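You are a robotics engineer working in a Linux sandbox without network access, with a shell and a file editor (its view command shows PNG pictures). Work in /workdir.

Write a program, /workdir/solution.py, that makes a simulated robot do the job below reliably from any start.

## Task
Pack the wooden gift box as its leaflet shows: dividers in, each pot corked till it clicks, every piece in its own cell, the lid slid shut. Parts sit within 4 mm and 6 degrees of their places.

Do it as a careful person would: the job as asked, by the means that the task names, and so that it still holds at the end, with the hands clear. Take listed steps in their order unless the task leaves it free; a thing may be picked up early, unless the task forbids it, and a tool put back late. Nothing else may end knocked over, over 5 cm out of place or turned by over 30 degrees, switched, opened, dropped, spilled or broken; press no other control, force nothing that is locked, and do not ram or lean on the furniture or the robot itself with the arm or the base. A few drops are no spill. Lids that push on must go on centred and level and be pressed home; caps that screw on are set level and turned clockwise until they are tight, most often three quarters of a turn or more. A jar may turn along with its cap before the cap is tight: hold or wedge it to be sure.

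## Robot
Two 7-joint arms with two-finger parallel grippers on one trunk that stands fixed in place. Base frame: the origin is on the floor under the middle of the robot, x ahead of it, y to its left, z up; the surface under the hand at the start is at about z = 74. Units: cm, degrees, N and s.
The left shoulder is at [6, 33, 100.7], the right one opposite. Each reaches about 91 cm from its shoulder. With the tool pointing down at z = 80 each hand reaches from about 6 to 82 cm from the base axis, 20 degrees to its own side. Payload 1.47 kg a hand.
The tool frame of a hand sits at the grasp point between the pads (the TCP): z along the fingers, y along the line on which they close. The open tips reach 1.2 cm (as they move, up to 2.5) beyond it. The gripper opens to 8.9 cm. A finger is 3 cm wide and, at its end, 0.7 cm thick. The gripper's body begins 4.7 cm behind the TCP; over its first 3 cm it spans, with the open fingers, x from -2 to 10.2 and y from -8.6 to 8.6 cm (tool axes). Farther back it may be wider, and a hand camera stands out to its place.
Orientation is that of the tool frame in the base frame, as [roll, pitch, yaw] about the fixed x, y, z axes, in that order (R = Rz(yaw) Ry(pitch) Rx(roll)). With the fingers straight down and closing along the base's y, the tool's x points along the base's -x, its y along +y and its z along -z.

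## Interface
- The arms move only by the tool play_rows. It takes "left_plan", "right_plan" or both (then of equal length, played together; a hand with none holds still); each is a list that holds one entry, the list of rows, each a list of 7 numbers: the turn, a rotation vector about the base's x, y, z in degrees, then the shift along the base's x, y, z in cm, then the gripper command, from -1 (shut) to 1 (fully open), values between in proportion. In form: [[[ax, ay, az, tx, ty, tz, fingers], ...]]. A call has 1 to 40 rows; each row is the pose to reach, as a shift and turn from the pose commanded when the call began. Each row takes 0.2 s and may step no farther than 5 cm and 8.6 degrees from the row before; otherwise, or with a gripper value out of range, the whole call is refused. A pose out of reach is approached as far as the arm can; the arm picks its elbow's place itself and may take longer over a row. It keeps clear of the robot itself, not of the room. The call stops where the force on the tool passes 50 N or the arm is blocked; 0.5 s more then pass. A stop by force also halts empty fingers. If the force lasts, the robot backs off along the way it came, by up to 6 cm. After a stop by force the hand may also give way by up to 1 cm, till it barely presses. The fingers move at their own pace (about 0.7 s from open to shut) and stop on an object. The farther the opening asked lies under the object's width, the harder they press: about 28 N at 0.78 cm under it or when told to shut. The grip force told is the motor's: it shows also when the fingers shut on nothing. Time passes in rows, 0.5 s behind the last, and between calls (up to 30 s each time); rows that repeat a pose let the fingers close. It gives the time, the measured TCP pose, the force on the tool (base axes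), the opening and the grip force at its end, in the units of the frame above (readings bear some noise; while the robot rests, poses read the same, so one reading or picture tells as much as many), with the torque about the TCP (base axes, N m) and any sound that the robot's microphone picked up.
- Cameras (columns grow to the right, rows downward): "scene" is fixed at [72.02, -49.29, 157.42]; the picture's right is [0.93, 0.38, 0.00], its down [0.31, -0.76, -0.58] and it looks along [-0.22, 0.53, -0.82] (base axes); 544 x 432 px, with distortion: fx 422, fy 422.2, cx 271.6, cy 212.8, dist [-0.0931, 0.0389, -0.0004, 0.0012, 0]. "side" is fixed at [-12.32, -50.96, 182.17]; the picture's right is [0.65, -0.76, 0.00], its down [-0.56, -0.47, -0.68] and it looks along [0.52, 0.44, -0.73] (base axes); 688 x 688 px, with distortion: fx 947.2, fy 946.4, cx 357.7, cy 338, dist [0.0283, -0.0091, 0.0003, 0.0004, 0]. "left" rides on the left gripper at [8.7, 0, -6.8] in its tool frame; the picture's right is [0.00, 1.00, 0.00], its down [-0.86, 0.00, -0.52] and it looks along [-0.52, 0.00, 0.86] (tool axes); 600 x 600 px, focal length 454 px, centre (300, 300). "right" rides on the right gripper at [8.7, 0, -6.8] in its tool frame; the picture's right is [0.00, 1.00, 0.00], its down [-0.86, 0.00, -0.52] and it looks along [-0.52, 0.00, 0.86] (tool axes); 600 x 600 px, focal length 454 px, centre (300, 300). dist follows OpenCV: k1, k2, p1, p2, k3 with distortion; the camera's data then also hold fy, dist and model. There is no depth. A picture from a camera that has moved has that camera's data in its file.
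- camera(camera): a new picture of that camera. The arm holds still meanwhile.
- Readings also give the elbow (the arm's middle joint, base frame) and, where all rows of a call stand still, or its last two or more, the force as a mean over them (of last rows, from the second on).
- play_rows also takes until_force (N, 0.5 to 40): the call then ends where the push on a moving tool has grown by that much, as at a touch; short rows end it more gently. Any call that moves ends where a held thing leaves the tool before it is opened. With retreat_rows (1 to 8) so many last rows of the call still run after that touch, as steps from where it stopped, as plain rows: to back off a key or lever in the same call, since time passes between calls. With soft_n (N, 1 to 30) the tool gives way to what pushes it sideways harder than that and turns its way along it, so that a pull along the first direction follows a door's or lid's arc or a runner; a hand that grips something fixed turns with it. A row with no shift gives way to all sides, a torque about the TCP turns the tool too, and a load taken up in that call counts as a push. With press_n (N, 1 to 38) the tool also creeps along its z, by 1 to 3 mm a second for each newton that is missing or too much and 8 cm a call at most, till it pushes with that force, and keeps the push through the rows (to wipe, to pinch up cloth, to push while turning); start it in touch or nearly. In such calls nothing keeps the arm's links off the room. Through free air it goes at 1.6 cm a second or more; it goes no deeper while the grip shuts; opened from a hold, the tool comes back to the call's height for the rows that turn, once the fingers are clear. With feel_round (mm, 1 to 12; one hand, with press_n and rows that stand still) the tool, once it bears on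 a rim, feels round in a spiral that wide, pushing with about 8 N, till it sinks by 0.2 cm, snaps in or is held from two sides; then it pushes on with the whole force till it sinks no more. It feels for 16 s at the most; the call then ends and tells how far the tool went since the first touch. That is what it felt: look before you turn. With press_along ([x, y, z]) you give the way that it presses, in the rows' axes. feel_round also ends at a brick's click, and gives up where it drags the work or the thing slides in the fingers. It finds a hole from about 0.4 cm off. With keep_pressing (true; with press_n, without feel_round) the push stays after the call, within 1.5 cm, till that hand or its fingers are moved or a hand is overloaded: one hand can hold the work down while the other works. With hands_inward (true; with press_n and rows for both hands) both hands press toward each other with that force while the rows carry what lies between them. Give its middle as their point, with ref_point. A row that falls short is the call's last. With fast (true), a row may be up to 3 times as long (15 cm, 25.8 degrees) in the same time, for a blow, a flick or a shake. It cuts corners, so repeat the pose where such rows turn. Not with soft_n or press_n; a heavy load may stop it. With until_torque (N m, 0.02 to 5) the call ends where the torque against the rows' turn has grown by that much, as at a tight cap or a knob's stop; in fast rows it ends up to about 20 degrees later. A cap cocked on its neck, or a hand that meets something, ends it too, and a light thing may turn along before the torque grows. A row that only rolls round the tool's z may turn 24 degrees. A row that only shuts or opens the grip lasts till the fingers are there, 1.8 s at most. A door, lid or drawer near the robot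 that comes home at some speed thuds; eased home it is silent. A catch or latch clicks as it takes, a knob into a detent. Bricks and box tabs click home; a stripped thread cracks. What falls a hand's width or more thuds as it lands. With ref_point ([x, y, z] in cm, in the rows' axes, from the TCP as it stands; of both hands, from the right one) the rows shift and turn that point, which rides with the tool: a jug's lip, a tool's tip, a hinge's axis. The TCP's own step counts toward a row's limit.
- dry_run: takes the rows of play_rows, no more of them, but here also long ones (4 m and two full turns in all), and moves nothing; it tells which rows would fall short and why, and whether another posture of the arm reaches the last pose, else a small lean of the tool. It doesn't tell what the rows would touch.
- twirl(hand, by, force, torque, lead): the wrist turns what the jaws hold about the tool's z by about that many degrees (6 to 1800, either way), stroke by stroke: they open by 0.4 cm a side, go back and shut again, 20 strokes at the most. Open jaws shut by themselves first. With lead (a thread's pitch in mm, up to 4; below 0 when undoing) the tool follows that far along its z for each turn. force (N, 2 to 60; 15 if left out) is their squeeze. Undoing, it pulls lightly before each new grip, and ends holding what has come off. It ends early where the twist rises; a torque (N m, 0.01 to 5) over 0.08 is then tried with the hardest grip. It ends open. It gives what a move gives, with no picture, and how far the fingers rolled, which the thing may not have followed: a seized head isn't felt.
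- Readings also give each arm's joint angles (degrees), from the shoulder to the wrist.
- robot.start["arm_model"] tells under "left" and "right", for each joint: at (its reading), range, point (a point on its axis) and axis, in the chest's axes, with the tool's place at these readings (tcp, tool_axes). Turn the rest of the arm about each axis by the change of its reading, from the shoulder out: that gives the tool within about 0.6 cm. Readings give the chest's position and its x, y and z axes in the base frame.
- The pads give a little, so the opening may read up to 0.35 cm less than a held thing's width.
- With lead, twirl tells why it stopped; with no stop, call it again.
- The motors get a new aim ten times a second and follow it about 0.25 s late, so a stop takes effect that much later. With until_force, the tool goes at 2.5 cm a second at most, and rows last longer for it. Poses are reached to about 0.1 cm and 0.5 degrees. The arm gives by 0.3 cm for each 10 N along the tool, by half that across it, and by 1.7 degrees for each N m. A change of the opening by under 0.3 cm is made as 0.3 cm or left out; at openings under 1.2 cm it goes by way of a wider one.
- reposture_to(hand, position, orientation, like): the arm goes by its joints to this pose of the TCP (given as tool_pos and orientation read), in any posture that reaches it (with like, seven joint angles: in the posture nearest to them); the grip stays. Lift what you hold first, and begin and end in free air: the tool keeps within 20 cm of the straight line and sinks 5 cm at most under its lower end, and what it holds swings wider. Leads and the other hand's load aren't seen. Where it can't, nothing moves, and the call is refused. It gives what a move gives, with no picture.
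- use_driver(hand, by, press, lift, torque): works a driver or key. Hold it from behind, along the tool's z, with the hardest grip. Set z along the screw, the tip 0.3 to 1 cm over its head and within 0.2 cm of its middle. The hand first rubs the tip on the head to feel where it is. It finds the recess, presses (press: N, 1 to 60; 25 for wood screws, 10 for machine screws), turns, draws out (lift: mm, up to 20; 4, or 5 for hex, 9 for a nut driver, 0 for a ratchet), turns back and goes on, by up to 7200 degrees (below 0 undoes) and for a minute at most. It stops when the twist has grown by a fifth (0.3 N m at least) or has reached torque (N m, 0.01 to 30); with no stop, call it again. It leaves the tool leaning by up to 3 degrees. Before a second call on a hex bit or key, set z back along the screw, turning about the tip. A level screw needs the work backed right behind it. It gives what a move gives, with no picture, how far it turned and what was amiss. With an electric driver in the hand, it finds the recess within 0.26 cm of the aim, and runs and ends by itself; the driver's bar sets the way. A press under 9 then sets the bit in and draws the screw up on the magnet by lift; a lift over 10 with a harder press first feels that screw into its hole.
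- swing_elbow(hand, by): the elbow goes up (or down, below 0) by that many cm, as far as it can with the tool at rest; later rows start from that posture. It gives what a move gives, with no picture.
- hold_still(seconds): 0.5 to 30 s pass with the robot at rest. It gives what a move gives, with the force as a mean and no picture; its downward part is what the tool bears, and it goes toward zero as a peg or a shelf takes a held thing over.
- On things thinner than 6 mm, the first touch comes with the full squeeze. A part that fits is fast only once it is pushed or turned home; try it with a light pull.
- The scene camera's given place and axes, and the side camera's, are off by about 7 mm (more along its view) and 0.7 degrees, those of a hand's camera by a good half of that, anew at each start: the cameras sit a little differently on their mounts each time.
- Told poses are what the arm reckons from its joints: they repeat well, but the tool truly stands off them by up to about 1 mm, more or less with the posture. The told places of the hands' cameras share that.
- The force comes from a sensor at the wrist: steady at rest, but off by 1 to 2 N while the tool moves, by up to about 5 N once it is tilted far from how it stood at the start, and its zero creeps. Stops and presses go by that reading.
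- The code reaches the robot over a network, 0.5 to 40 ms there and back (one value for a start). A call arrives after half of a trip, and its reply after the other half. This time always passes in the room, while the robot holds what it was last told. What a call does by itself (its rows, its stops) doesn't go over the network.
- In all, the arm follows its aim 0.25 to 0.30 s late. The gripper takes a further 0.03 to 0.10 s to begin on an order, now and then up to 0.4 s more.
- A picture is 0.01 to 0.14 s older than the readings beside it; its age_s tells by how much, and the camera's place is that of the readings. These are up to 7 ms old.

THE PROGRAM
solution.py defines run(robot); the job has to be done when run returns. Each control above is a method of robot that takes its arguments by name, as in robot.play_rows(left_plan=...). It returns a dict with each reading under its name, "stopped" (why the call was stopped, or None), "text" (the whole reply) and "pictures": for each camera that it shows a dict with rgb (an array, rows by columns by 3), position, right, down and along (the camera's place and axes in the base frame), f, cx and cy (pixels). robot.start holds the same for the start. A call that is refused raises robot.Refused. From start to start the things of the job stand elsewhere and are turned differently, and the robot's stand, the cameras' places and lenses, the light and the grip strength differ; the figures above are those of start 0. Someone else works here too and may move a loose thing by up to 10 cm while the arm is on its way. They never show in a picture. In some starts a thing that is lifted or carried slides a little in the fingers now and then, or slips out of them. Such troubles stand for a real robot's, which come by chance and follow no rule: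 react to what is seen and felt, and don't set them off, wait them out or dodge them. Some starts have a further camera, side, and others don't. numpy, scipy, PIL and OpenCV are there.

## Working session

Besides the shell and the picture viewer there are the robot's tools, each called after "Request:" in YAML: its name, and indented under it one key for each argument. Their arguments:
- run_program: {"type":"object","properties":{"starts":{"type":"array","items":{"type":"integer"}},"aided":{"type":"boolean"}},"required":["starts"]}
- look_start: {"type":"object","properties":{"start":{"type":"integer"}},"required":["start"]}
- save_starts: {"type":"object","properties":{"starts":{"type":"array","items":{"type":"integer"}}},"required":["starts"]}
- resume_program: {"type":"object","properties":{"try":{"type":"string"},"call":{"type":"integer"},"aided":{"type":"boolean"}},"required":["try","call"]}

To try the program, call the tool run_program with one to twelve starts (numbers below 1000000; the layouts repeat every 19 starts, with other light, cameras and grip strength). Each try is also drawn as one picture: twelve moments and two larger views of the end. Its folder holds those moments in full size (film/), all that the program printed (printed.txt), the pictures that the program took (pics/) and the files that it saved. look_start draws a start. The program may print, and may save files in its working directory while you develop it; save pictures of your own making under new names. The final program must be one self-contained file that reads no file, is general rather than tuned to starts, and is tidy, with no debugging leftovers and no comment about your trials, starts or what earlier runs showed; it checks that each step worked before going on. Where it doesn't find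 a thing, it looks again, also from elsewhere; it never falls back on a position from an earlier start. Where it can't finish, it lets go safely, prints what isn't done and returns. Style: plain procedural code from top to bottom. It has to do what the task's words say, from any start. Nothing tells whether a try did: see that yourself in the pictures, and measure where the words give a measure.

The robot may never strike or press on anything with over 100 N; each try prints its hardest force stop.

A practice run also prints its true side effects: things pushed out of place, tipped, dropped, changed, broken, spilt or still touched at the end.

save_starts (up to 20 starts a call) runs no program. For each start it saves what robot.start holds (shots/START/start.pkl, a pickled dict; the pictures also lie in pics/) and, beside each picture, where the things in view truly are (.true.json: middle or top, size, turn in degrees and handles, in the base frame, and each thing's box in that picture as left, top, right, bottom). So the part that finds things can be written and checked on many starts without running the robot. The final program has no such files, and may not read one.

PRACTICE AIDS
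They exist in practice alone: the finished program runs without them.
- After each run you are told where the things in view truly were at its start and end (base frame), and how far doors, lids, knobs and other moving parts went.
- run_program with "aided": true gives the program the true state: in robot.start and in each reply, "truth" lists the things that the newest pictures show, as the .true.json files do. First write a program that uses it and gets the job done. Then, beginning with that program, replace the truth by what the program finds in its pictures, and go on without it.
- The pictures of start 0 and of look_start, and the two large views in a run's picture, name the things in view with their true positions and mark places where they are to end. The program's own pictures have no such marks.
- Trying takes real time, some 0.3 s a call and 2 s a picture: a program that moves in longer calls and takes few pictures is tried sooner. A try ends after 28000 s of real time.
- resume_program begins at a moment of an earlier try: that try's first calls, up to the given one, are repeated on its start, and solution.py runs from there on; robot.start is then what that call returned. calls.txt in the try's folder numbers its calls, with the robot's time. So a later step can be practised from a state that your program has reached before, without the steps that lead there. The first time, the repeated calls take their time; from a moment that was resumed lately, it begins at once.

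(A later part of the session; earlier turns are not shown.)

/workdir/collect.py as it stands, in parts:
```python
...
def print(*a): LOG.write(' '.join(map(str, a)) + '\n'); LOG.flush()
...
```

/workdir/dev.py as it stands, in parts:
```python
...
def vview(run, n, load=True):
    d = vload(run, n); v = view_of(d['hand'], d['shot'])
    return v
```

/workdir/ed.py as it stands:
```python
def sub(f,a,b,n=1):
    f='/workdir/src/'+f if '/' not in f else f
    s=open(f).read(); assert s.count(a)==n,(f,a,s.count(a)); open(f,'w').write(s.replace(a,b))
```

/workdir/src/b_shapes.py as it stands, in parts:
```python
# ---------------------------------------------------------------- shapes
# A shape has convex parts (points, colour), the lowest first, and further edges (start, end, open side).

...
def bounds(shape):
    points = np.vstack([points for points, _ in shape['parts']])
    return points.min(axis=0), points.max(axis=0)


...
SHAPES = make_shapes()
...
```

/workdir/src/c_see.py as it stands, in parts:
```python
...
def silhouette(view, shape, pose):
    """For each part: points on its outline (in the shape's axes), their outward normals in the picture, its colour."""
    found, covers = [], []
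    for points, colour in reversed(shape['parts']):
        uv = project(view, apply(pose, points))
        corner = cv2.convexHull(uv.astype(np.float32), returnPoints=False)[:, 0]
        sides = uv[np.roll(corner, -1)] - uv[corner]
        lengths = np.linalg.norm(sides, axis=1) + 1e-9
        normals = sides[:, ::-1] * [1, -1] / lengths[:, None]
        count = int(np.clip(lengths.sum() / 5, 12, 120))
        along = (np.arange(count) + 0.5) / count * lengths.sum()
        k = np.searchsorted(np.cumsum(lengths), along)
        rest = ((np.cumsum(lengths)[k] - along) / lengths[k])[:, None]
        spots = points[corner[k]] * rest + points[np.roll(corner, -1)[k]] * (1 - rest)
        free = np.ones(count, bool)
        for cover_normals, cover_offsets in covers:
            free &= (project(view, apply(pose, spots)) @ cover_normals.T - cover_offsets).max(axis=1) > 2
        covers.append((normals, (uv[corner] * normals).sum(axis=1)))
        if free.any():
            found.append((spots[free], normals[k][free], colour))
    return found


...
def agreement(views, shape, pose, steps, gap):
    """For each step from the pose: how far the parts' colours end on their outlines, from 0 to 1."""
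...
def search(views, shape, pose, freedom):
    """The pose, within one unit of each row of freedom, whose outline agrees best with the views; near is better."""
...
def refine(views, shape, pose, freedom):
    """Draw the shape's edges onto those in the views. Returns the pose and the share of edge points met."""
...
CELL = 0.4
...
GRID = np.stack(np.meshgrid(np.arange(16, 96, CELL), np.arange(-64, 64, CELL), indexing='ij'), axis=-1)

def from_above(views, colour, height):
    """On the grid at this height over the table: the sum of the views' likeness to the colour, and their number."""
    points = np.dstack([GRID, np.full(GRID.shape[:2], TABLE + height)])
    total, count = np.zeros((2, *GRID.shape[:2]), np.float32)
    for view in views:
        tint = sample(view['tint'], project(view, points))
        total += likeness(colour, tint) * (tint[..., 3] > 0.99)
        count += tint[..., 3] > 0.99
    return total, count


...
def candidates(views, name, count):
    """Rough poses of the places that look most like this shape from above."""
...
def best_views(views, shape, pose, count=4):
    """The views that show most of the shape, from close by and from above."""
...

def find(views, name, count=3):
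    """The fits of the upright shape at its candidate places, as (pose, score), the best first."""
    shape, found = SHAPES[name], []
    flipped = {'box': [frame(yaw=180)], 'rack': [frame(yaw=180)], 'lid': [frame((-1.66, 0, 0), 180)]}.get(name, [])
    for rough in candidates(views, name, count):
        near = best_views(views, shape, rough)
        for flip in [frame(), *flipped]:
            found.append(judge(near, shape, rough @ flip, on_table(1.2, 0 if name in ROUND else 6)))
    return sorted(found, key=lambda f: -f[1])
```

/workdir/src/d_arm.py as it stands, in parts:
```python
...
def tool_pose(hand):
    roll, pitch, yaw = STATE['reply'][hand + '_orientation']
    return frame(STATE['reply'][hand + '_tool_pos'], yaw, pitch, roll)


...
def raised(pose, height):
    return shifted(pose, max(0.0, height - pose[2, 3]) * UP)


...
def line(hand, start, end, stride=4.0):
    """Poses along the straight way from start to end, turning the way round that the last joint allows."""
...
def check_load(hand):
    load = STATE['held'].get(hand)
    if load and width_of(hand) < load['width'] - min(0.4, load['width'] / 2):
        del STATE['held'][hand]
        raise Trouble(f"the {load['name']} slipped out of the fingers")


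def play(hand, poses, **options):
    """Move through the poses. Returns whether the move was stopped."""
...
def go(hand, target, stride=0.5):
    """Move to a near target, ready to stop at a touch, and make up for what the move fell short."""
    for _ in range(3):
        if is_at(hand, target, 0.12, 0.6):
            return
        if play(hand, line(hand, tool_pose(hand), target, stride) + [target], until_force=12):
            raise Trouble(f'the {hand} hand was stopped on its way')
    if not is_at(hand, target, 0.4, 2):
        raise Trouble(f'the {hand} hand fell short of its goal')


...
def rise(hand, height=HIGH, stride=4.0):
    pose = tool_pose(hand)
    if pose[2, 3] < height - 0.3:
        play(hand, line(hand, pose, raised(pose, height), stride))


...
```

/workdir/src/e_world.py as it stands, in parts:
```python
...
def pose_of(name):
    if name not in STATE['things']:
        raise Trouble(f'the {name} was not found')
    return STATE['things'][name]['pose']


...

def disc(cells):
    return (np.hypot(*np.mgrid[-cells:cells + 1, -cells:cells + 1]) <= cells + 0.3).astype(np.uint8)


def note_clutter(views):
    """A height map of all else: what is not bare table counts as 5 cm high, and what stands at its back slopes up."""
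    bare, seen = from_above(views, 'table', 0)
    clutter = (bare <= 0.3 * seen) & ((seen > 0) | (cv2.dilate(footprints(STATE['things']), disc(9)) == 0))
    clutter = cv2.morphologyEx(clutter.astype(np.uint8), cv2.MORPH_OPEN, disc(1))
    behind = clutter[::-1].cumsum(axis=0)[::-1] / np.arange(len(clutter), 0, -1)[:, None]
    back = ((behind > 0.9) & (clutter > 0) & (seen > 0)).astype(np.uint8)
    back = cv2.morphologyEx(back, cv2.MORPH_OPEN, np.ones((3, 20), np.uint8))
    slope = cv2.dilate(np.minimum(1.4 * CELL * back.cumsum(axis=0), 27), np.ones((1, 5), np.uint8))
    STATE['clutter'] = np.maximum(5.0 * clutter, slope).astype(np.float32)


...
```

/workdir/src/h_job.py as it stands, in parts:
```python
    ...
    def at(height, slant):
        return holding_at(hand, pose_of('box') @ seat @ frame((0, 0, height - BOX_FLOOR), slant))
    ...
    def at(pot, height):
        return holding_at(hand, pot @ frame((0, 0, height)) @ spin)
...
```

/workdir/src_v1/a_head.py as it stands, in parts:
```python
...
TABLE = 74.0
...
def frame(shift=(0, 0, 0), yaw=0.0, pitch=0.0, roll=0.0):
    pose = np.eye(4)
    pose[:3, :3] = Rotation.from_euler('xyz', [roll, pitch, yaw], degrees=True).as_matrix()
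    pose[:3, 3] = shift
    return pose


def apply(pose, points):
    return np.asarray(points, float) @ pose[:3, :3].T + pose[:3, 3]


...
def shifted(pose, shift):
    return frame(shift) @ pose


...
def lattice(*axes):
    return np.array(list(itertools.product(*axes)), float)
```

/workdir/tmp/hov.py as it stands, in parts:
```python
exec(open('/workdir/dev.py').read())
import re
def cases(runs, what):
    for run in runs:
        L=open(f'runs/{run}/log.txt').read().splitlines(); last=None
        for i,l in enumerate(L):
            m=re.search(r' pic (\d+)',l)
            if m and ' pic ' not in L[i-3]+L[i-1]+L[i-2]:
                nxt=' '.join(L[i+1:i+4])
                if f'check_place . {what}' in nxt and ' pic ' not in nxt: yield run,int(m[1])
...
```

```bash
cd /workdir
python3 - <<'E'
exec(open('ed.py').read())
# --- arms
sub('d_arm.py',"""    pose = tool_pose(hand)
    if pose[2, 3] < height - 0.3:
        play(hand, line(hand, pose, raised(pose, height), stride))
""","""    for _ in range(3):
        pose = tool_pose(hand)
        if pose[2, 3] > height - 0.3 or not play(hand, line(hand, pose, raised(pose, height), stride)):
            return
""")
# --- seeing
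sub('c_see.py',"    for points, colour in reversed(shape['parts']):\n","    for points, colour in sorted(shape['parts'], key=lambda part: -(part[0] @ pose[2, :3]).max()):\n")
sub('b_shapes.py',"# A shape has convex parts (points, colour), the lowest first, and","# A shape has convex parts (points, colour), the main one first, and")
sub('c_see.py',"""def find(views, name, count=3):
    \"\"\"The fits of the upright shape at its candidate places, as (pose, score), the best first.\"\"\"""","""def find(views, name, count=3, known=()):
    \"\"\"The fits of the upright shape at its candidate places and known ones, as (pose, score), the best first.\"\"\"""")
sub('c_see.py',"    for rough in candidates(views, name, count):","    for rough in [*candidates(views, name, count), *known]:")
open('src/c_see.py','a').write('''

def blobs(views, colour, radius, count):
    """The places, up to the height of the box, where the views agree on a ball of this colour."""
    heights, ball = np.arange(0.2, 9, 1.2), disc(round(radius / CELL)).astype(np.float32)
    layers = [from_above(views, colour, height) for height in heights]
    like = np.array([cv2.filter2D(total / (seen + 0.5), -1, ball / ball.sum()) for total, seen in layers])
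    like -= 0.7 * np.array([cv2.blur(layer, (23, 23)) for layer in like])
    peaks = np.argwhere((like == ndimage.maximum_filter(like, (15, 11, 11))) & (like > 0.1))
    peaks = sorted(map(tuple, peaks), key=lambda at: -like[at])[:count]
    return [np.array([*GRID[at[1:]], TABLE + heights[at[0]]]) for at in peaks]


def centred(shape):
    """The shape with its origin in the middle of its parts of the main colour, and that middle."""
    main = shape['parts'][0][1]
    middle = np.mean(bounds({'parts': [part for part in shape['parts'] if part[1] == main]}), axis=0)
    return {'parts': [(points - middle, colour) for points, colour in shape['parts']], 'edges': []}, middle


def axis_turns():
    """Turns that point a round thing's axis in all directions."""
    return [frame(yaw=yaw, pitch=pitch) for pitch in range(0, 181, 30)
            for yaw in np.linspace(0, 360, round(1 + 13 * np.sin(np.radians(pitch))), endpoint=False)]


def fit_tumbled(views, shape, point, turns):
    """The best pose of a shape that lies near the point, turned about like one of the turns, and its score."""
    shape, middle = centred(shape)
    steps, rough = lattice([0], [0], [0], *[np.linspace(-1.4, 1.4, 5)] * 3), []
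    for turn in turns:
        score = agreement(views, shape, shifted(turn, point), steps, 0.5)
        rough.append((score.max(), shifted(turn, point + steps[score.argmax(), 3:])))
    found = []
    for _, pose in sorted(rough, key=lambda entry: -entry[0])[:10]:
        for span in (1, 0.6, 0.3):
            pose = search(views, shape, pose, np.eye(6)[3:] * 0.6 * span)
            pose = search(views, shape, pose, np.c_[pose[:3, :2].T, np.zeros((2, 3))] * 18 * span)
        pose, met = refine(views, shape, pose, np.diag([5, 5, 5, 0.5, 0.5, 0.5]))
        score = (agreement(views, shape, pose, np.zeros((1, 6)), 0.15)[0] + met) / 2
        sunk = TABLE - min(apply(pose, points)[:, 2].min() for points, _ in shape['parts'])
        found.append((pose @ frame(-middle), score - max(0, sunk - 0.2) / 3))
    return max(found, key=lambda entry: entry[1])
''')
s=open('src/e_world.py').read()
a=s.index('def disc(cells)'); b=s.index('def note_clutter'); d=s[a:b]; open('src/e_world.py','w').write(s[:a]+s[b:])
sub('c_see.py',"def from_above(",d+"def from_above(")
E
cat > tmp/t4.py <<'E'
exec(open('/workdir/dev.py').read())
import re
def after(run,pat,k=8):
    L=open(f'runs/{run}/log.txt').read(); i=L.index(pat); n=int(re.findall(r'pic (\d+)',L[i:])[0])
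    return [vview(run,j) for j in range(n,n+k)], n
for run,pat,shape,r in (('011_start11','slipped out','yellow corked',1.6),('011_start2','slipped out','cork',1.1),('011_start12','slipped out','burner',1.2)):
    V,n=after(run,pat); B=pose_of('box')
    t=time.time(); P=blobs(V,SHAPES[shape]['parts'][0][1],r,6); print(run,shape,[p.round(1).tolist() for p in P],round(time.time()-t,1))
    for p in P[:4]:
        t=time.time(); near=best_views(V,SHAPES[shape],frame(p)); pose,s=fit_tumbled(near,SHAPES[shape],p,axis_turns())
        print('   ',pose[:3,3],pose[:3,2],round(s,2),round(time.time()-t,1))
E
python3 tmp/t4.py
```

```text
011_start11 yellow corked [[57.6, 14.8, 77.8], [57.2, 26.8, 77.8], [68.4, 53.6, 74.2], [47.2, -32.4, 75.4], [47.2, -38.0, 75.4], [54.0, -32.0, 76.6]] 0.2
    [57.67 16.04 78.8 ] [ 0.24 -0.73 -0.64] 0.29 1.1
    [58.79 27.7  76.29] [-0.87 -0.5  -0.05] 0.61 1.1
    [71.19 53.54 75.1 ] [-1.   -0.02  0.05] -0.03 1.3
    [ 46.27 -33.84  75.35] [-0.01  1.   -0.08] -0.09 1.1
011_start2 cork [[45.6, 2.4, 74.2], [57.2, -20.4, 74.2], [62.4, -31.2, 79.0], [52.4, -30.8, 77.8], [55.6, 34.4, 74.2], [67.6, 6.4, 77.8]] 0.2
    [45.87  2.3  73.41] [-0.    0.13  0.99] 0.57 0.8
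    [ 56.82 -19.08  75.15] [-0.24 -0.97 -0.01] 0.49 0.8
    [ 64.3  -31.67  77.62] [-0.98  0.08  0.2 ] 0.36 0.8
    [ 50.59 -30.33  76.67] [ 1.    0.06 -0.05] 0.38 0.8
011_start12 burner [[46.8, -12.0, 74.2], [40.8, 32.4, 75.4], [62.8, 48.0, 75.4], [48.8, -40.4, 76.6], [42.4, -42.8, 76.6], [42.8, -37.6, 77.8]] 0.2
    [ 46.96 -11.73  74.05] [0.03 0.   1.  ] 0.7 1.1
    [40.17 32.42 74.28] [0.01 0.06 1.  ] 0.47 1.2
    [66.31 47.37 76.94] [-0.75  0.41 -0.52] -0.03 1.4
    [ 49.75 -40.44  80.89] [-0.11 -0.53 -0.84] 0.24 1.3
```

```bash
cd /workdir && wc -l src/*.py && cat build.py && ls runs | tail -20
```

```text
   66 src/a_head.py
   84 src/b_shapes.py
  332 src/c_see.py
  162 src/d_arm.py
  237 src/e_world.py
  224 src/f_hand.py
  130 src/g_box.py
  215 src/h_job.py
   88 src/x_dev.py
 1538 total
import glob, sys, re
s = ''.join(open(f).read() for f in sorted(glob.glob('/workdir/src/[a-w]_*.py')))
s = re.sub(r'\n{4,}', '\n\n\n', s).rstrip() + '\n'
if 'final' not in sys.argv:
    have = lambda names: [n for n in names.split() if f'def {n}(' in s]
    s += f"\nDEV_ENTER = {have('take set_down shift_thing fit_divider fit_piece fit_lid cork press_cork let_go set_aside survey travel check_box hover_over stand_up recover reseat plan_drag hold_box_down look_anew')}\nDEV_LEAVE = {have('calibrate feel note_things check_place')}\n" + open('/workdir/src/x_dev.py').read()
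    for f in sys.argv[1:]: s += open(f).read()
compile(s, 'solution.py', 'exec'); open('/workdir/solution.py', 'w').write(s); print(len(s.splitlines()), 'lines')
010_start2
010_start3
010_start4
010_start5
010_start6
010_start7
010_start8
010_start9
011_start1
011_start10
011_start11
011_start12
011_start2
011_start3
011_start4
011_start5
011_start6
011_start7
011_start8
011_start9
```

```bash
cd /workdir && cat src/a_head.py src/b_shapes.py src/c_see.py
```

```text
"""Pack the wooden gift box: dividers, corked pots, burner and match holder, then the lid.

Lengths are in cm, angles in degrees, poses are 4 x 4 matrices in the base frame.
"""
import itertools

import cv2
import numpy as np
from scipy import ndimage
from scipy.optimize import least_squares
from scipy.spatial.transform import Rotation

TABLE = 74.0
SIDE = {'left': 1, 'right': -1}
UP = np.array([0.0, 0.0, 1.0])


# ---------------------------------------------------------------- poses

def frame(shift=(0, 0, 0), yaw=0.0, pitch=0.0, roll=0.0):
    pose = np.eye(4)
    pose[:3, :3] = Rotation.from_euler('xyz', [roll, pitch, yaw], degrees=True).as_matrix()
    pose[:3, 3] = shift
    return pose


def apply(pose, points):
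    return np.asarray(points, float) @ pose[:3, :3].T + pose[:3, 3]


def inverse(pose):
    return np.linalg.inv(pose)


def shifted(pose, shift):
    return frame(shift) @ pose


def nudged(pose, step):
    """The pose turned about its origin by the rotation vector step[:3] and shifted by step[3:]."""
    moved = pose.copy()
    moved[:3, :3] = Rotation.from_rotvec(step[:3], degrees=True).as_matrix() @ pose[:3, :3]
    moved[:3, 3] += step[3:]
    return moved


def step_between(a, b):
    turn = Rotation.from_matrix(b[:3, :3] @ a[:3, :3].T).as_rotvec(degrees=True)
    return np.r_[turn, b[:3, 3] - a[:3, 3]]


def distance(a, b):
    return np.linalg.norm(a[:3, 3] - b[:3, 3])


def heading(vector):
    return np.degrees(np.arctan2(vector[1], vector[0]))


def wrap(angle):
    return (angle + 180) % 360 - 180


def lattice(*axes):
    return np.array(list(itertools.product(*axes)), float)


# ---------------------------------------------------------------- shapes
# A shape has convex parts (points, colour), the main one first, and further edges (start, end, open side).

# Against the colour of the table: hue, its half width, and the least saturation in a thing's middle and at its
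# outline, where glossy things fade.
COLOURS = {'red': (-8, 14, 0.45, 0.3), 'green': (-130, 21, 0.22, 0.15), 'purple': (42, 23, 0.22, 0.15),
           'blue': (95, 28, 0.16, 0.12), 'yellow': (-65, 12, 0.6, 0.36), 'cork': (-40, 15, 0.36, 0.3),
           'wood': (-52, 17, 0.42, 0.42), 'cream': (-48, 23, 0.22, 0.22)}
POTS = ('red', 'green', 'yellow', 'purple')
LENGTH = {'long': 15.5, 'short': 10.2}
DIVIDER_HEIGHT, CORKED_HEIGHT = 3.4, 5.85
BOX_FLOOR, BOX_SILL, BOX_TOP = 0.6, 6.6, 7.48
HANDLE = 7.6


def block(xs, ys, zs):
    return lattice(xs, ys, zs)


def bounds(shape):
    points = np.vstack([points for points, _ in shape['parts']])
    return points.min(axis=0), points.max(axis=0)


def turned(*profile):
    """Rings round the z axis, one for each (radius, height)."""
    angle = np.radians(np.arange(0, 360, 7.5))
    return np.vstack([np.c_[r * np.cos(angle), r * np.sin(angle), np.full(48, z)] for r, z in profile])


def tip(width):
    """How far the finger tips reach beyond the TCP at this opening."""
    return np.sqrt(5.5 ** 2 - (width / 2 - 0.9) ** 2) - 3.054


def divider_part(kind, y=0.0, z=0.0):
    return block((-LENGTH[kind] / 2, LENGTH[kind] / 2), (y - 0.15, y + 0.15), (z, z + DIVIDER_HEIGHT)), 'wood'


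def make_shapes():
    pot = turned((2.15, 0), (2.21, 0.3), (2.21, 2.95), (1.64, 4.4))
    stand = block((-2.6, 2.6), (-5.1, 5.1), (0, 1.3)), 'cork'
    parts = {
        'cork': [(turned((1.0, 0), (1.15, 0.3), (1.15, 0.7)), 'cork'), (turned((1.37, 0.7), (1.37, 2.08)), 'cork')],
        'burner': [(turned((2.12, 0), (2.15, 0.3), (0.9, 1.1)), 'yellow'), (turned((0.55, 1.1), (0.55, 3)), 'yellow'),
                   (turned((0.55, 3), (1.35, 4), (1.33, 5.6)), 'yellow')],
        'match holder': [(turned((2.15, 0), (2.15, 2.2), (1.85, 2.7)), 'blue'),
                         (turned((1.31, 2.7), (1.31, 5.2), (1.15, 5.6)), 'matches')],
        'long': [divider_part('long')],
        'short': [divider_part('short')],
        'stand': [stand],
        'rack': [stand, *(divider_part(kind, y, 0.4) for kind, y in (('short', -3.6), ('short', 0), ('long', 3.6)))],
        'box': [(np.vstack([block((-8.7, 8.7), (-6.04, 6.04), (0, BOX_SILL)),
                            block((-8.7, 6.5), (-6.04, 6.04), [BOX_TOP])]), 'wood')],
        'lid': [(block((-8.4, 6.74), (-5.2, 5.2), [0.33]), 'cream'),
                (block((6.8, 8.4), (-2.5, 2.5), (0.3, 2.1)), 'cork')],
    }
    for colour in POTS:
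        parts[colour + ' pot'] = [(pot, colour)]
        parts[colour + ' corked'] = [(pot, colour), (turned((1.37, 4.45), (1.37, 5.83)), 'cork')]
    shapes = {name: {'parts': parts[name], 'edges': []} for name in parts}
    for side in (1, -1):
        shapes['box']['edges'].append(((-7.8, side * 5.15, BOX_TOP), (7.3, side * 5.15, BOX_TOP), (0, -side, 0)))
        shapes['lid']['edges'].append(((-7.2, side * 4.57, 0.33), (5.6, side * 4.57, 0.33), (0, 0, 0)))
    shapes['box']['edges'] += [((-8.2, -4.8, BOX_TOP), (-8.2, 4.8, BOX_TOP), (0.1, 0, 0)),
                               ((7.8, -4.8, BOX_SILL), (7.8, 4.8, BOX_SILL), (-0.1, 0, 0))]
    shapes['lid']['edges'] += [((x, -4.3, 0.33), (x, 4.3, 0.33), (0, 0, 0)) for x in (-7.57, 5.91)]
    return shapes


SHAPES = make_shapes()
ROUND = set(SHAPES) - {'long', 'short', 'rack', 'stand', 'box', 'lid'}

# For each kind of shape: the height of the finger tips over its foot, and its width there.
GRIPS = {'cork': (0.7, 2.74), 'pot': (1.2, 4.4), 'corked': (4.55, 2.74), 'burner': (3.3, 2.75), 'holder': (3.3, 2.6),
         'long': (1.3, 0.3), 'short': (1.3, 0.3), 'lid': (0.5, 1.6), 'box': (6.3, 0.9)}
# Where each piece goes, in the box's axes (x points to the end where the lid enters), in the leaflet's order.
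DIVIDERS = {'long divider': (0, 0), 'first short divider': (-2.65, 90), 'second short divider': (2.65, 90)}
CELLS = {'red pot': (-5.2, 2.65), 'green pot': (5.2, 2.65), 'burner': (0, -2.65), 'match holder': (0, 2.65),
         'yellow pot': (-5.2, -2.65), 'purple pot': (5.2, -2.65)}
# The lid's middle along the box: when it is shut, when its far edge is on the sill, and when it rests on the rims.
LID_SHUT, LID_OUT, LID_REST = 0.25, 16.65, -1.5


# ---------------------------------------------------------------- pictures

def ramp(value, width):
    return np.clip(value / width + 0.5, 0, 1)


def likeness(colour, sample, at_outline=False):
    """How much samples of a view's tint have this colour, from 0 to 1."""
    red, blue, light = sample[..., 0], sample[..., 1], sample[..., 2]
    if colour == 'table':
        return ramp(0.13 - abs(red), 0.06) * ramp(0.17 - abs(blue + 0.1), 0.06) * ramp(light + 0.8 - 2 * blue, 0.2)
    if colour == 'matches':
        return ramp(red - 0.15, 0.1)
    hue, half, *least = COLOURS[colour]
    saturation, off = np.hypot(red, blue), abs(wrap(np.degrees(np.arctan2(blue, red)) - hue))
    like = ramp(half + at_outline * 25 * (0.8 - saturation).clip(0, 0.3) - off, 10)
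    like *= ramp(saturation - least[at_outline], 0.14)
    return like * ramp(0.62 - saturation, 0.1) * ramp(light + 0.1, 0.3) if colour == 'cream' else like


def log_colour(rgb):
    return np.log(cv2.GaussianBlur(rgb.astype(np.float32), (0, 0), 0.9) + 6)


def table_colour(pictures):
    """The lit table is the bluer half of all that is neither dark nor strongly coloured."""
    pixels = np.vstack([log_colour(picture['rgb'])[:380:4, ::4].reshape(-1, 3) for picture in pictures])
    blueness = pixels[:, 2] - pixels[:, 0]
    pixels = pixels[(pixels[:, 1] > np.percentile(pixels[:, 1], 60) - 0.3) & (blueness > 0.05)]
    blueness = pixels[:, 2] - pixels[:, 0]
    return np.median(pixels[blueness >= np.median(blueness)], axis=0)


def make_view(picture, tool, width, lens):
    """A picture with its tint against the table and the camera's true pose."""
    camera = np.eye(4)
    camera[:3] = np.c_[picture['right'], picture['down'], picture['along'], picture['position']]
    log = log_colour(picture['rgb']) - lens['table']
    tint = np.dstack([log[..., 0] - log[..., 1], log[..., 2] - log[..., 1], log[..., 1], np.ones_like(log[..., 1])])
    return {'rgb': cv2.GaussianBlur(picture['rgb'].astype(np.float32), (0, 0), 0.7), 'tint': tint,
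            'camera': camera @ lens['mount'], 'focal': picture['f'], 'tool': tool, 'width': width,
            'centre': np.array([picture['cx'], picture['cy']]) - 0.5}


def project(view, points):
    local = (points - view['camera'][:3, 3]) @ view['camera'][:3, :3]
    return local[..., :2] / np.maximum(local[..., 2:], 0.5) * view['focal'] + view['centre']


def sample(image, uv):
    flat = uv.reshape(-1, uv.shape[-2], 2).astype(np.float32)
    return cv2.remap(image, flat, None, cv2.INTER_LINEAR).reshape(*uv.shape[:-1], -1)


def blank(view, points, margin=4):
    """Mark as unseen what lies behind the convex body round these points."""
    hull = cv2.convexHull(project(view, points).round().astype(np.int32))
    cv2.fillConvexPoly(view['tint'], hull, (0, 0, 0, 0))
    cv2.polylines(view['tint'], [hull], True, (0, 0, 0, 0), 2 * margin)


def blank_shape(view, shape, pose, margin=5):
    for points, _ in shape['parts']:
        blank(view, apply(pose, points), margin)


def blank_fingers(view, margin):
    reach, half = tip(view['width']), view['width'] / 2
    for side in (1, -1):
        for xs, ys, zs in (((-1.5, 1.5), (0, 0.65), (0, -3.8)), ((-1.3, 1.3), (0, 1.25), (-1.5, -5.2)),
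                           ((-1.6, 1.6), (0.3, 1.9), (-3.2, -5.2)), ((-1.6, 1.6), (0.3, 4.0), (-4.4, -7))):
            blank(view, apply(view['tool'], block(xs, side * (half + np.array(ys)), reach + np.array(zs))), margin)


def silhouette(view, shape, pose):
    """For each part: points on its outline (in the shape's axes), their outward normals in the picture, its colour."""
    found, covers = [], []
    for points, colour in sorted(shape['parts'], key=lambda part: -(part[0] @ pose[2, :3]).max()):
        uv = project(view, apply(pose, points))
        corner = cv2.convexHull(uv.astype(np.float32), returnPoints=False)[:, 0]
        sides = uv[np.roll(corner, -1)] - uv[corner]
        lengths = np.linalg.norm(sides, axis=1) + 1e-9
        normals = sides[:, ::-1] * [1, -1] / lengths[:, None]
        count = int(np.clip(lengths.sum() / 5, 12, 120))
        along = (np.arange(count) + 0.5) / count * lengths.sum()
        k = np.searchsorted(np.cumsum(lengths), along)
        rest = ((np.cumsum(lengths)[k] - along) / lengths[k])[:, None]
        spots = points[corner[k]] * rest + points[np.roll(corner, -1)[k]] * (1 - rest)
        free = np.ones(count, bool)
        for cover_normals, cover_offsets in covers:
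            free &= (project(view, apply(pose, spots)) @ cover_normals.T - cover_offsets).max(axis=1) > 2
        covers.append((normals, (uv[corner] * normals).sum(axis=1)))
        if free.any():
            found.append((spots[free], normals[k][free], colour))
    return found


def edge_points(view, shape, pose):
    """Points with normals on the silhouette and on those further edges that hide what lies behind them."""
    found = [(spots, normals) for spots, normals, _ in silhouette(view, shape, pose)]
    eye = apply(inverse(pose), view['camera'][:3, 3])
    for start, end, open_side in shape['edges']:
        if (eye - start) @ open_side < 0.25 * (eye[2] - start[2]) or not any(open_side):
            ends = project(view, apply(pose, [start, end]))
            length = np.linalg.norm(ends[1] - ends[0]) + 1e-9
            spots = np.linspace(start, end, int(np.clip(length / 6, 4, 24)))
            found.append((spots, np.tile((ends[1] - ends[0])[::-1] * [1, -1] / length, (len(spots), 1))))
    return np.vstack([f[0] for f in found]), np.vstack([f[1] for f in found])


def agreement(views, shape, pose, steps, gap):
    """For each step from the pose: how far the parts' colours end on their outlines, from 0 to 1."""
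    turns = Rotation.from_rotvec(steps[:, :3], degrees=True).as_matrix() @ pose[:3, :3]
    total, seen, count = np.zeros(len(steps)), np.zeros(len(steps)), 1e-9
    for view in views:
        for spots, normals, colour in silhouette(view, shape, pose):
            depth = (apply(pose, spots) - view['camera'][:3, 3]) @ view['camera'][:3, 2]
            reach = np.maximum(2.0, gap * view['focal'] / np.maximum(depth, 5))[:, None]
            uv = project(view, spots @ turns.transpose(0, 2, 1) + (pose[:3, 3] + steps[:, 3:])[:, None])
            inner, outer = sample(view['tint'], uv - reach * normals), sample(view['tint'], uv + reach * normals)
            shown = (inner[..., 3] > 0.99) & (outer[..., 3] > 0.99)
            total += ((likeness(colour, inner, True) - likeness(colour, outer, True)) * shown).sum(axis=1)
            seen += shown.sum(axis=1)
            count += len(spots) / len(views)
    return total / np.maximum(seen + 0.03 * count, 0.3 * count)


def search(views, shape, pose, freedom):
    """The pose, within one unit of each row of freedom, whose outline agrees best with the views; near is better."""
    for span, gap in ((1, 0.3), (0.3, 0.1)):
        amounts = lattice(*[np.linspace(-span, span, 9)] * len(freedom))
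        steps = amounts @ freedom
        score = agreement(views, shape, pose, steps, gap) - 0.06 * np.linalg.norm(amounts, axis=1)
        best = score > score.max() - 0.01
        middle = np.linalg.norm(steps - steps[best].mean(axis=0), axis=1)
        pose = nudged(pose, steps[np.where(best, middle, np.inf).argmin()])
    return pose


def edge_hits(view, shape, pose, reach):
    """Edge points of the shape, their normals, and where along these the picture changes most; also how many show."""
    spots, normals = edge_points(view, shape, pose)
    uv, offsets = project(view, apply(pose, spots)), np.arange(-reach - 1, reach + 1.01, 0.25)
    line = uv[:, None] + offsets[:, None] * normals[:, None]
    profile = sum(sample(view['rgb'], line + k * normals[:, None, ::-1] * [1, -1]) for k in (-2, -1, 0, 1, 2)) / 5
    change = np.linalg.norm(profile[:, 8:] - profile[:, :-8], axis=2)
    offsets, peak = offsets[4:-4], change.argmax(axis=1)
    weight = (change - 0.8 * change.max(axis=1, keepdims=True)).clip(0) * (abs(offsets - offsets[peak, None]) < 2)
    hits = uv + ((weight @ offsets) / (weight.sum(axis=1) + 1e-9))[:, None] * normals
    shown = sample(view['tint'], line)[..., 3].min(axis=1) > 0.99
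    clear = shown & (peak > 0) & (peak < len(offsets) - 1) & (change.max(axis=1) > 7)
    return spots[clear], normals[clear], hits[clear], shown.sum()


def misses(view, pose, found):
    spots, normals, hits, _ = found
    return ((project(view, apply(pose, spots)) - hits) * normals).sum(axis=1)


def refine(views, shape, pose, freedom):
    """Draw the shape's edges onto those in the views. Returns the pose and the share of edge points met."""
    amounts = np.zeros(len(freedom))
    for reach in (4, 2.5, 2):
        found = [edge_hits(view, shape, nudged(pose, amounts @ freedom), reach) for view in views]

        def errors(trial):
            moved = nudged(pose, trial @ freedom)
            return np.concatenate([misses(view, moved, f) for view, f in zip(views, found)] + [trial * 0.5])
        result = least_squares(errors, amounts, loss='cauchy', f_scale=0.6, xtol=1e-4, ftol=1e-4)
        amounts = result.x
    met = (abs(result.fun[:-len(freedom)]) < 1).sum() / (sum(f[3] for f in found) + 5)
    return nudged(pose, amounts @ freedom), met


def on_table(span, turn=0.0):
    """The freedom to slide on the table by span and to turn there by turn."""
    rows = [[0, 0, 0, span, 0, 0], [0, 0, 0, 0, span, 0]] + [[0, 0, turn, 0, 0, 0]] * bool(turn)
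    return np.array(rows, float)


def fit(views, shape, pose, freedom):
    """The best pose near the given one, with a score from 0 to 1 for its colours and its edges."""
    pose, met = refine(views, shape, search(views, shape, pose, freedom), freedom)
    return pose, (agreement(views, shape, pose, np.zeros((1, 6)), 0.18)[0] + met) / 2


def calibrate(views, box):
    """Fit the mount of one hand's camera and the box's pose together. Returns both and the share of edges met."""
    shape, slide = SHAPES['box'], on_table(1, 1)
    values = np.zeros(9)
    for span, reach in ((1.6, 2), (0.5, 2), (0, 4), (0, 2.5), (0, 2)):
        found = []
        for view in views:
            view = {**view, 'camera': view['camera'] @ nudged(np.eye(4), values[:6])}
            pose = nudged(box, values[6:] @ slide)
            if span:
                pose = search([view], shape, pose, np.eye(6)[3:] * span)
                pose, _ = refine([view], shape, pose, np.diag([1, 1, 1, 0.5, 0.5, 0.5]))
            found.append(edge_hits(view, shape, pose, reach))

        def errors(trial):
            mount, pose = nudged(np.eye(4), trial[:6]), nudged(box, trial[6:] @ slide)
            return np.concatenate([misses({**view, 'camera': view['camera'] @ mount}, pose, f)
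                                   for view, f in zip(views, found)] + [trial * 0.5])
        result = least_squares(errors, values, loss='cauchy', f_scale=2 if span else 0.6, ftol=1e-5)
        values = result.x
    met = (abs(result.fun[:-9]) < 1).sum() / (sum(f[3] for f in found) + 50)
    return nudged(np.eye(4), values[:6]), nudged(box, values[6:] @ slide), met


# ---------------------------------------------------------------- finding things on the table

CELL = 0.4
# What marks a large thing from above: a colour, its height, and the width of the band in which it shows.
PLAN_LOOK = {'box': ('wood', 4.7, 2.5), 'lid': ('cream', 0.33, 0.8), 'rack': ('wood', 2.1, 0.8)}
GRID = np.stack(np.meshgrid(np.arange(16, 96, CELL), np.arange(-64, 64, CELL), indexing='ij'), axis=-1)


def disc(cells):
    return (np.hypot(*np.mgrid[-cells:cells + 1, -cells:cells + 1]) <= cells + 0.3).astype(np.uint8)


def from_above(views, colour, height):
    """On the grid at this height over the table: the sum of the views' likeness to the colour, and their number."""
    points = np.dstack([GRID, np.full(GRID.shape[:2], TABLE + height)])
    total, count = np.zeros((2, *GRID.shape[:2]), np.float32)
    for view in views:
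        tint = sample(view['tint'], project(view, points))
        total += likeness(colour, tint) * (tint[..., 3] > 0.99)
        count += tint[..., 3] > 0.99
    return total, count


def stencil(shape, colour, yaw, band):
    """A filter that answers to the parts of this colour: a band inside their footprint less a band outside."""
    size = int((max(np.hypot(p[:, 0], p[:, 1]).max() for p, _ in shape['parts']) + 2 * band) / CELL) + 1
    inside = np.zeros((2 * size + 1, 2 * size + 1), np.uint8)
    for points in (p for p, part_colour in shape['parts'] if part_colour == colour):
        corners = (apply(frame(yaw=yaw), points)[:, 1::-1] / CELL + size) * 16
        cv2.fillConvexPoly(inside, cv2.convexHull(corners.round().astype(np.int32)), 1, shift=4)
    inner = (inside > 0) & (ndimage.distance_transform_edt(inside) * CELL <= band)
    outer = (inside == 0) & (ndimage.distance_transform_edt(1 - inside) * CELL <= band + CELL)
    return (inner / inner.sum() - outer / outer.sum()).astype(np.float32)


def candidates(views, name, count):
    """Rough poses of the places that look most like this shape from above."""
    shape = SHAPES[name]
    colour, height, band = PLAN_LOOK.get(name, (shape['parts'][0][1], 1.2, 1.5))
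    total, seen = from_above(views, colour, height)
    like = total / np.maximum(seen, 1)
    yaws = [0] if name in ROUND else np.arange(0, 360 if name == 'rack' else 180, 6)
    answers = np.array([cv2.filter2D(like, -1, stencil(shape, colour, yaw, band), borderType=cv2.BORDER_CONSTANT)
                        for yaw in yaws])
    best = answers.max(axis=0)
    peaks = np.argwhere((best == ndimage.maximum_filter(best, 9)) & (best > 0.12))
    peaks = sorted(map(tuple, peaks), key=lambda at: -best[at])[:count]
    return [frame((*GRID[at], TABLE), yaws[answers[:, at[0], at[1]].argmax()]) for at in peaks]


def best_views(views, shape, pose, count=4):
    """The views that show most of the shape, from close by and from above."""
    points = apply(pose, np.vstack([p[::max(1, len(p) // 12)] for p, _ in shape['parts']]))

    def worth(view):
        shown = (sample(view['tint'], project(view, points))[:, 3] > 0.99).mean()
        away = view['camera'][:3, 3] - pose[:3, 3]
        return shown ** 2 * away[2] ** 2 / np.linalg.norm(away) ** 2.5
    return sorted(views, key=worth)[-count:]


def judge(views, shape, pose, freedom):
    """Fit in all views, then score each on its own, as they differ a little; the worst is left out."""
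    pose, _ = fit(views, shape, pose, freedom)
    scores = sorted(fit([view], shape, pose, on_table(0.3))[1] for view in views)
    return pose, np.mean(scores[len(scores) > 2:])


def find(views, name, count=3, known=()):
    """The fits of the upright shape at its candidate places and known ones, as (pose, score), the best first."""
    shape, found = SHAPES[name], []
    flipped = {'box': [frame(yaw=180)], 'rack': [frame(yaw=180)], 'lid': [frame((-1.66, 0, 0), 180)]}.get(name, [])
    for rough in [*candidates(views, name, count), *known]:
        near = best_views(views, shape, rough)
        for flip in [frame(), *flipped]:
            found.append(judge(near, shape, rough @ flip, on_table(1.2, 0 if name in ROUND else 6)))
    return sorted(found, key=lambda f: -f[1])



def blobs(views, colour, radius, count):
    """The places, up to the height of the box, where the views agree on a ball of this colour."""
    heights, ball = np.arange(0.2, 9, 1.2), disc(round(radius / CELL)).astype(np.float32)
    layers = [from_above(views, colour, height) for height in heights]
    like = np.array([cv2.filter2D(total / (seen + 0.5), -1, ball / ball.sum()) for total, seen in layers])
    like -= 0.7 * np.array([cv2.blur(layer, (23, 23)) for layer in like])
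    peaks = np.argwhere((like == ndimage.maximum_filter(like, (15, 11, 11))) & (like > 0.1))
    peaks = sorted(map(tuple, peaks), key=lambda at: -like[at])[:count]
    return [np.array([*GRID[at[1:]], TABLE + heights[at[0]]]) for at in peaks]


def centred(shape):
    """The shape with its origin in the middle of its parts of the main colour, and that middle."""
    main = shape['parts'][0][1]
    middle = np.mean(bounds({'parts': [part for part in shape['parts'] if part[1] == main]}), axis=0)
    return {'parts': [(points - middle, colour) for points, colour in shape['parts']], 'edges': []}, middle


def axis_turns():
    """Turns that point a round thing's axis in all directions."""
    return [frame(yaw=yaw, pitch=pitch) for pitch in range(0, 181, 30)
            for yaw in np.linspace(0, 360, round(1 + 13 * np.sin(np.radians(pitch))), endpoint=False)]


def fit_tumbled(views, shape, point, turns):
    """The best pose of a shape that lies near the point, turned about like one of the turns, and its score."""
    shape, middle = centred(shape)
    steps, rough = lattice([0], [0], [0], *[np.linspace(-1.4, 1.4, 5)] * 3), []
    for turn in turns:
        score = agreement(views, shape, shifted(turn, point), steps, 0.5)
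        rough.append((score.max(), shifted(turn, point + steps[score.argmax(), 3:])))
    found = []
    for _, pose in sorted(rough, key=lambda entry: -entry[0])[:10]:
        for span in (1, 0.6, 0.3):
            pose = search(views, shape, pose, np.eye(6)[3:] * 0.6 * span)
            pose = search(views, shape, pose, np.c_[pose[:3, :2].T, np.zeros((2, 3))] * 18 * span)
        pose, met = refine(views, shape, pose, np.diag([5, 5, 5, 0.5, 0.5, 0.5]))
        score = (agreement(views, shape, pose, np.zeros((1, 6)), 0.15)[0] + met) / 2
        sunk = TABLE - min(apply(pose, points)[:, 2].min() for points, _ in shape['parts'])
        found.append((pose @ frame(-middle), score - max(0, sunk - 0.2) / 3))
    return max(found, key=lambda entry: entry[1])
```

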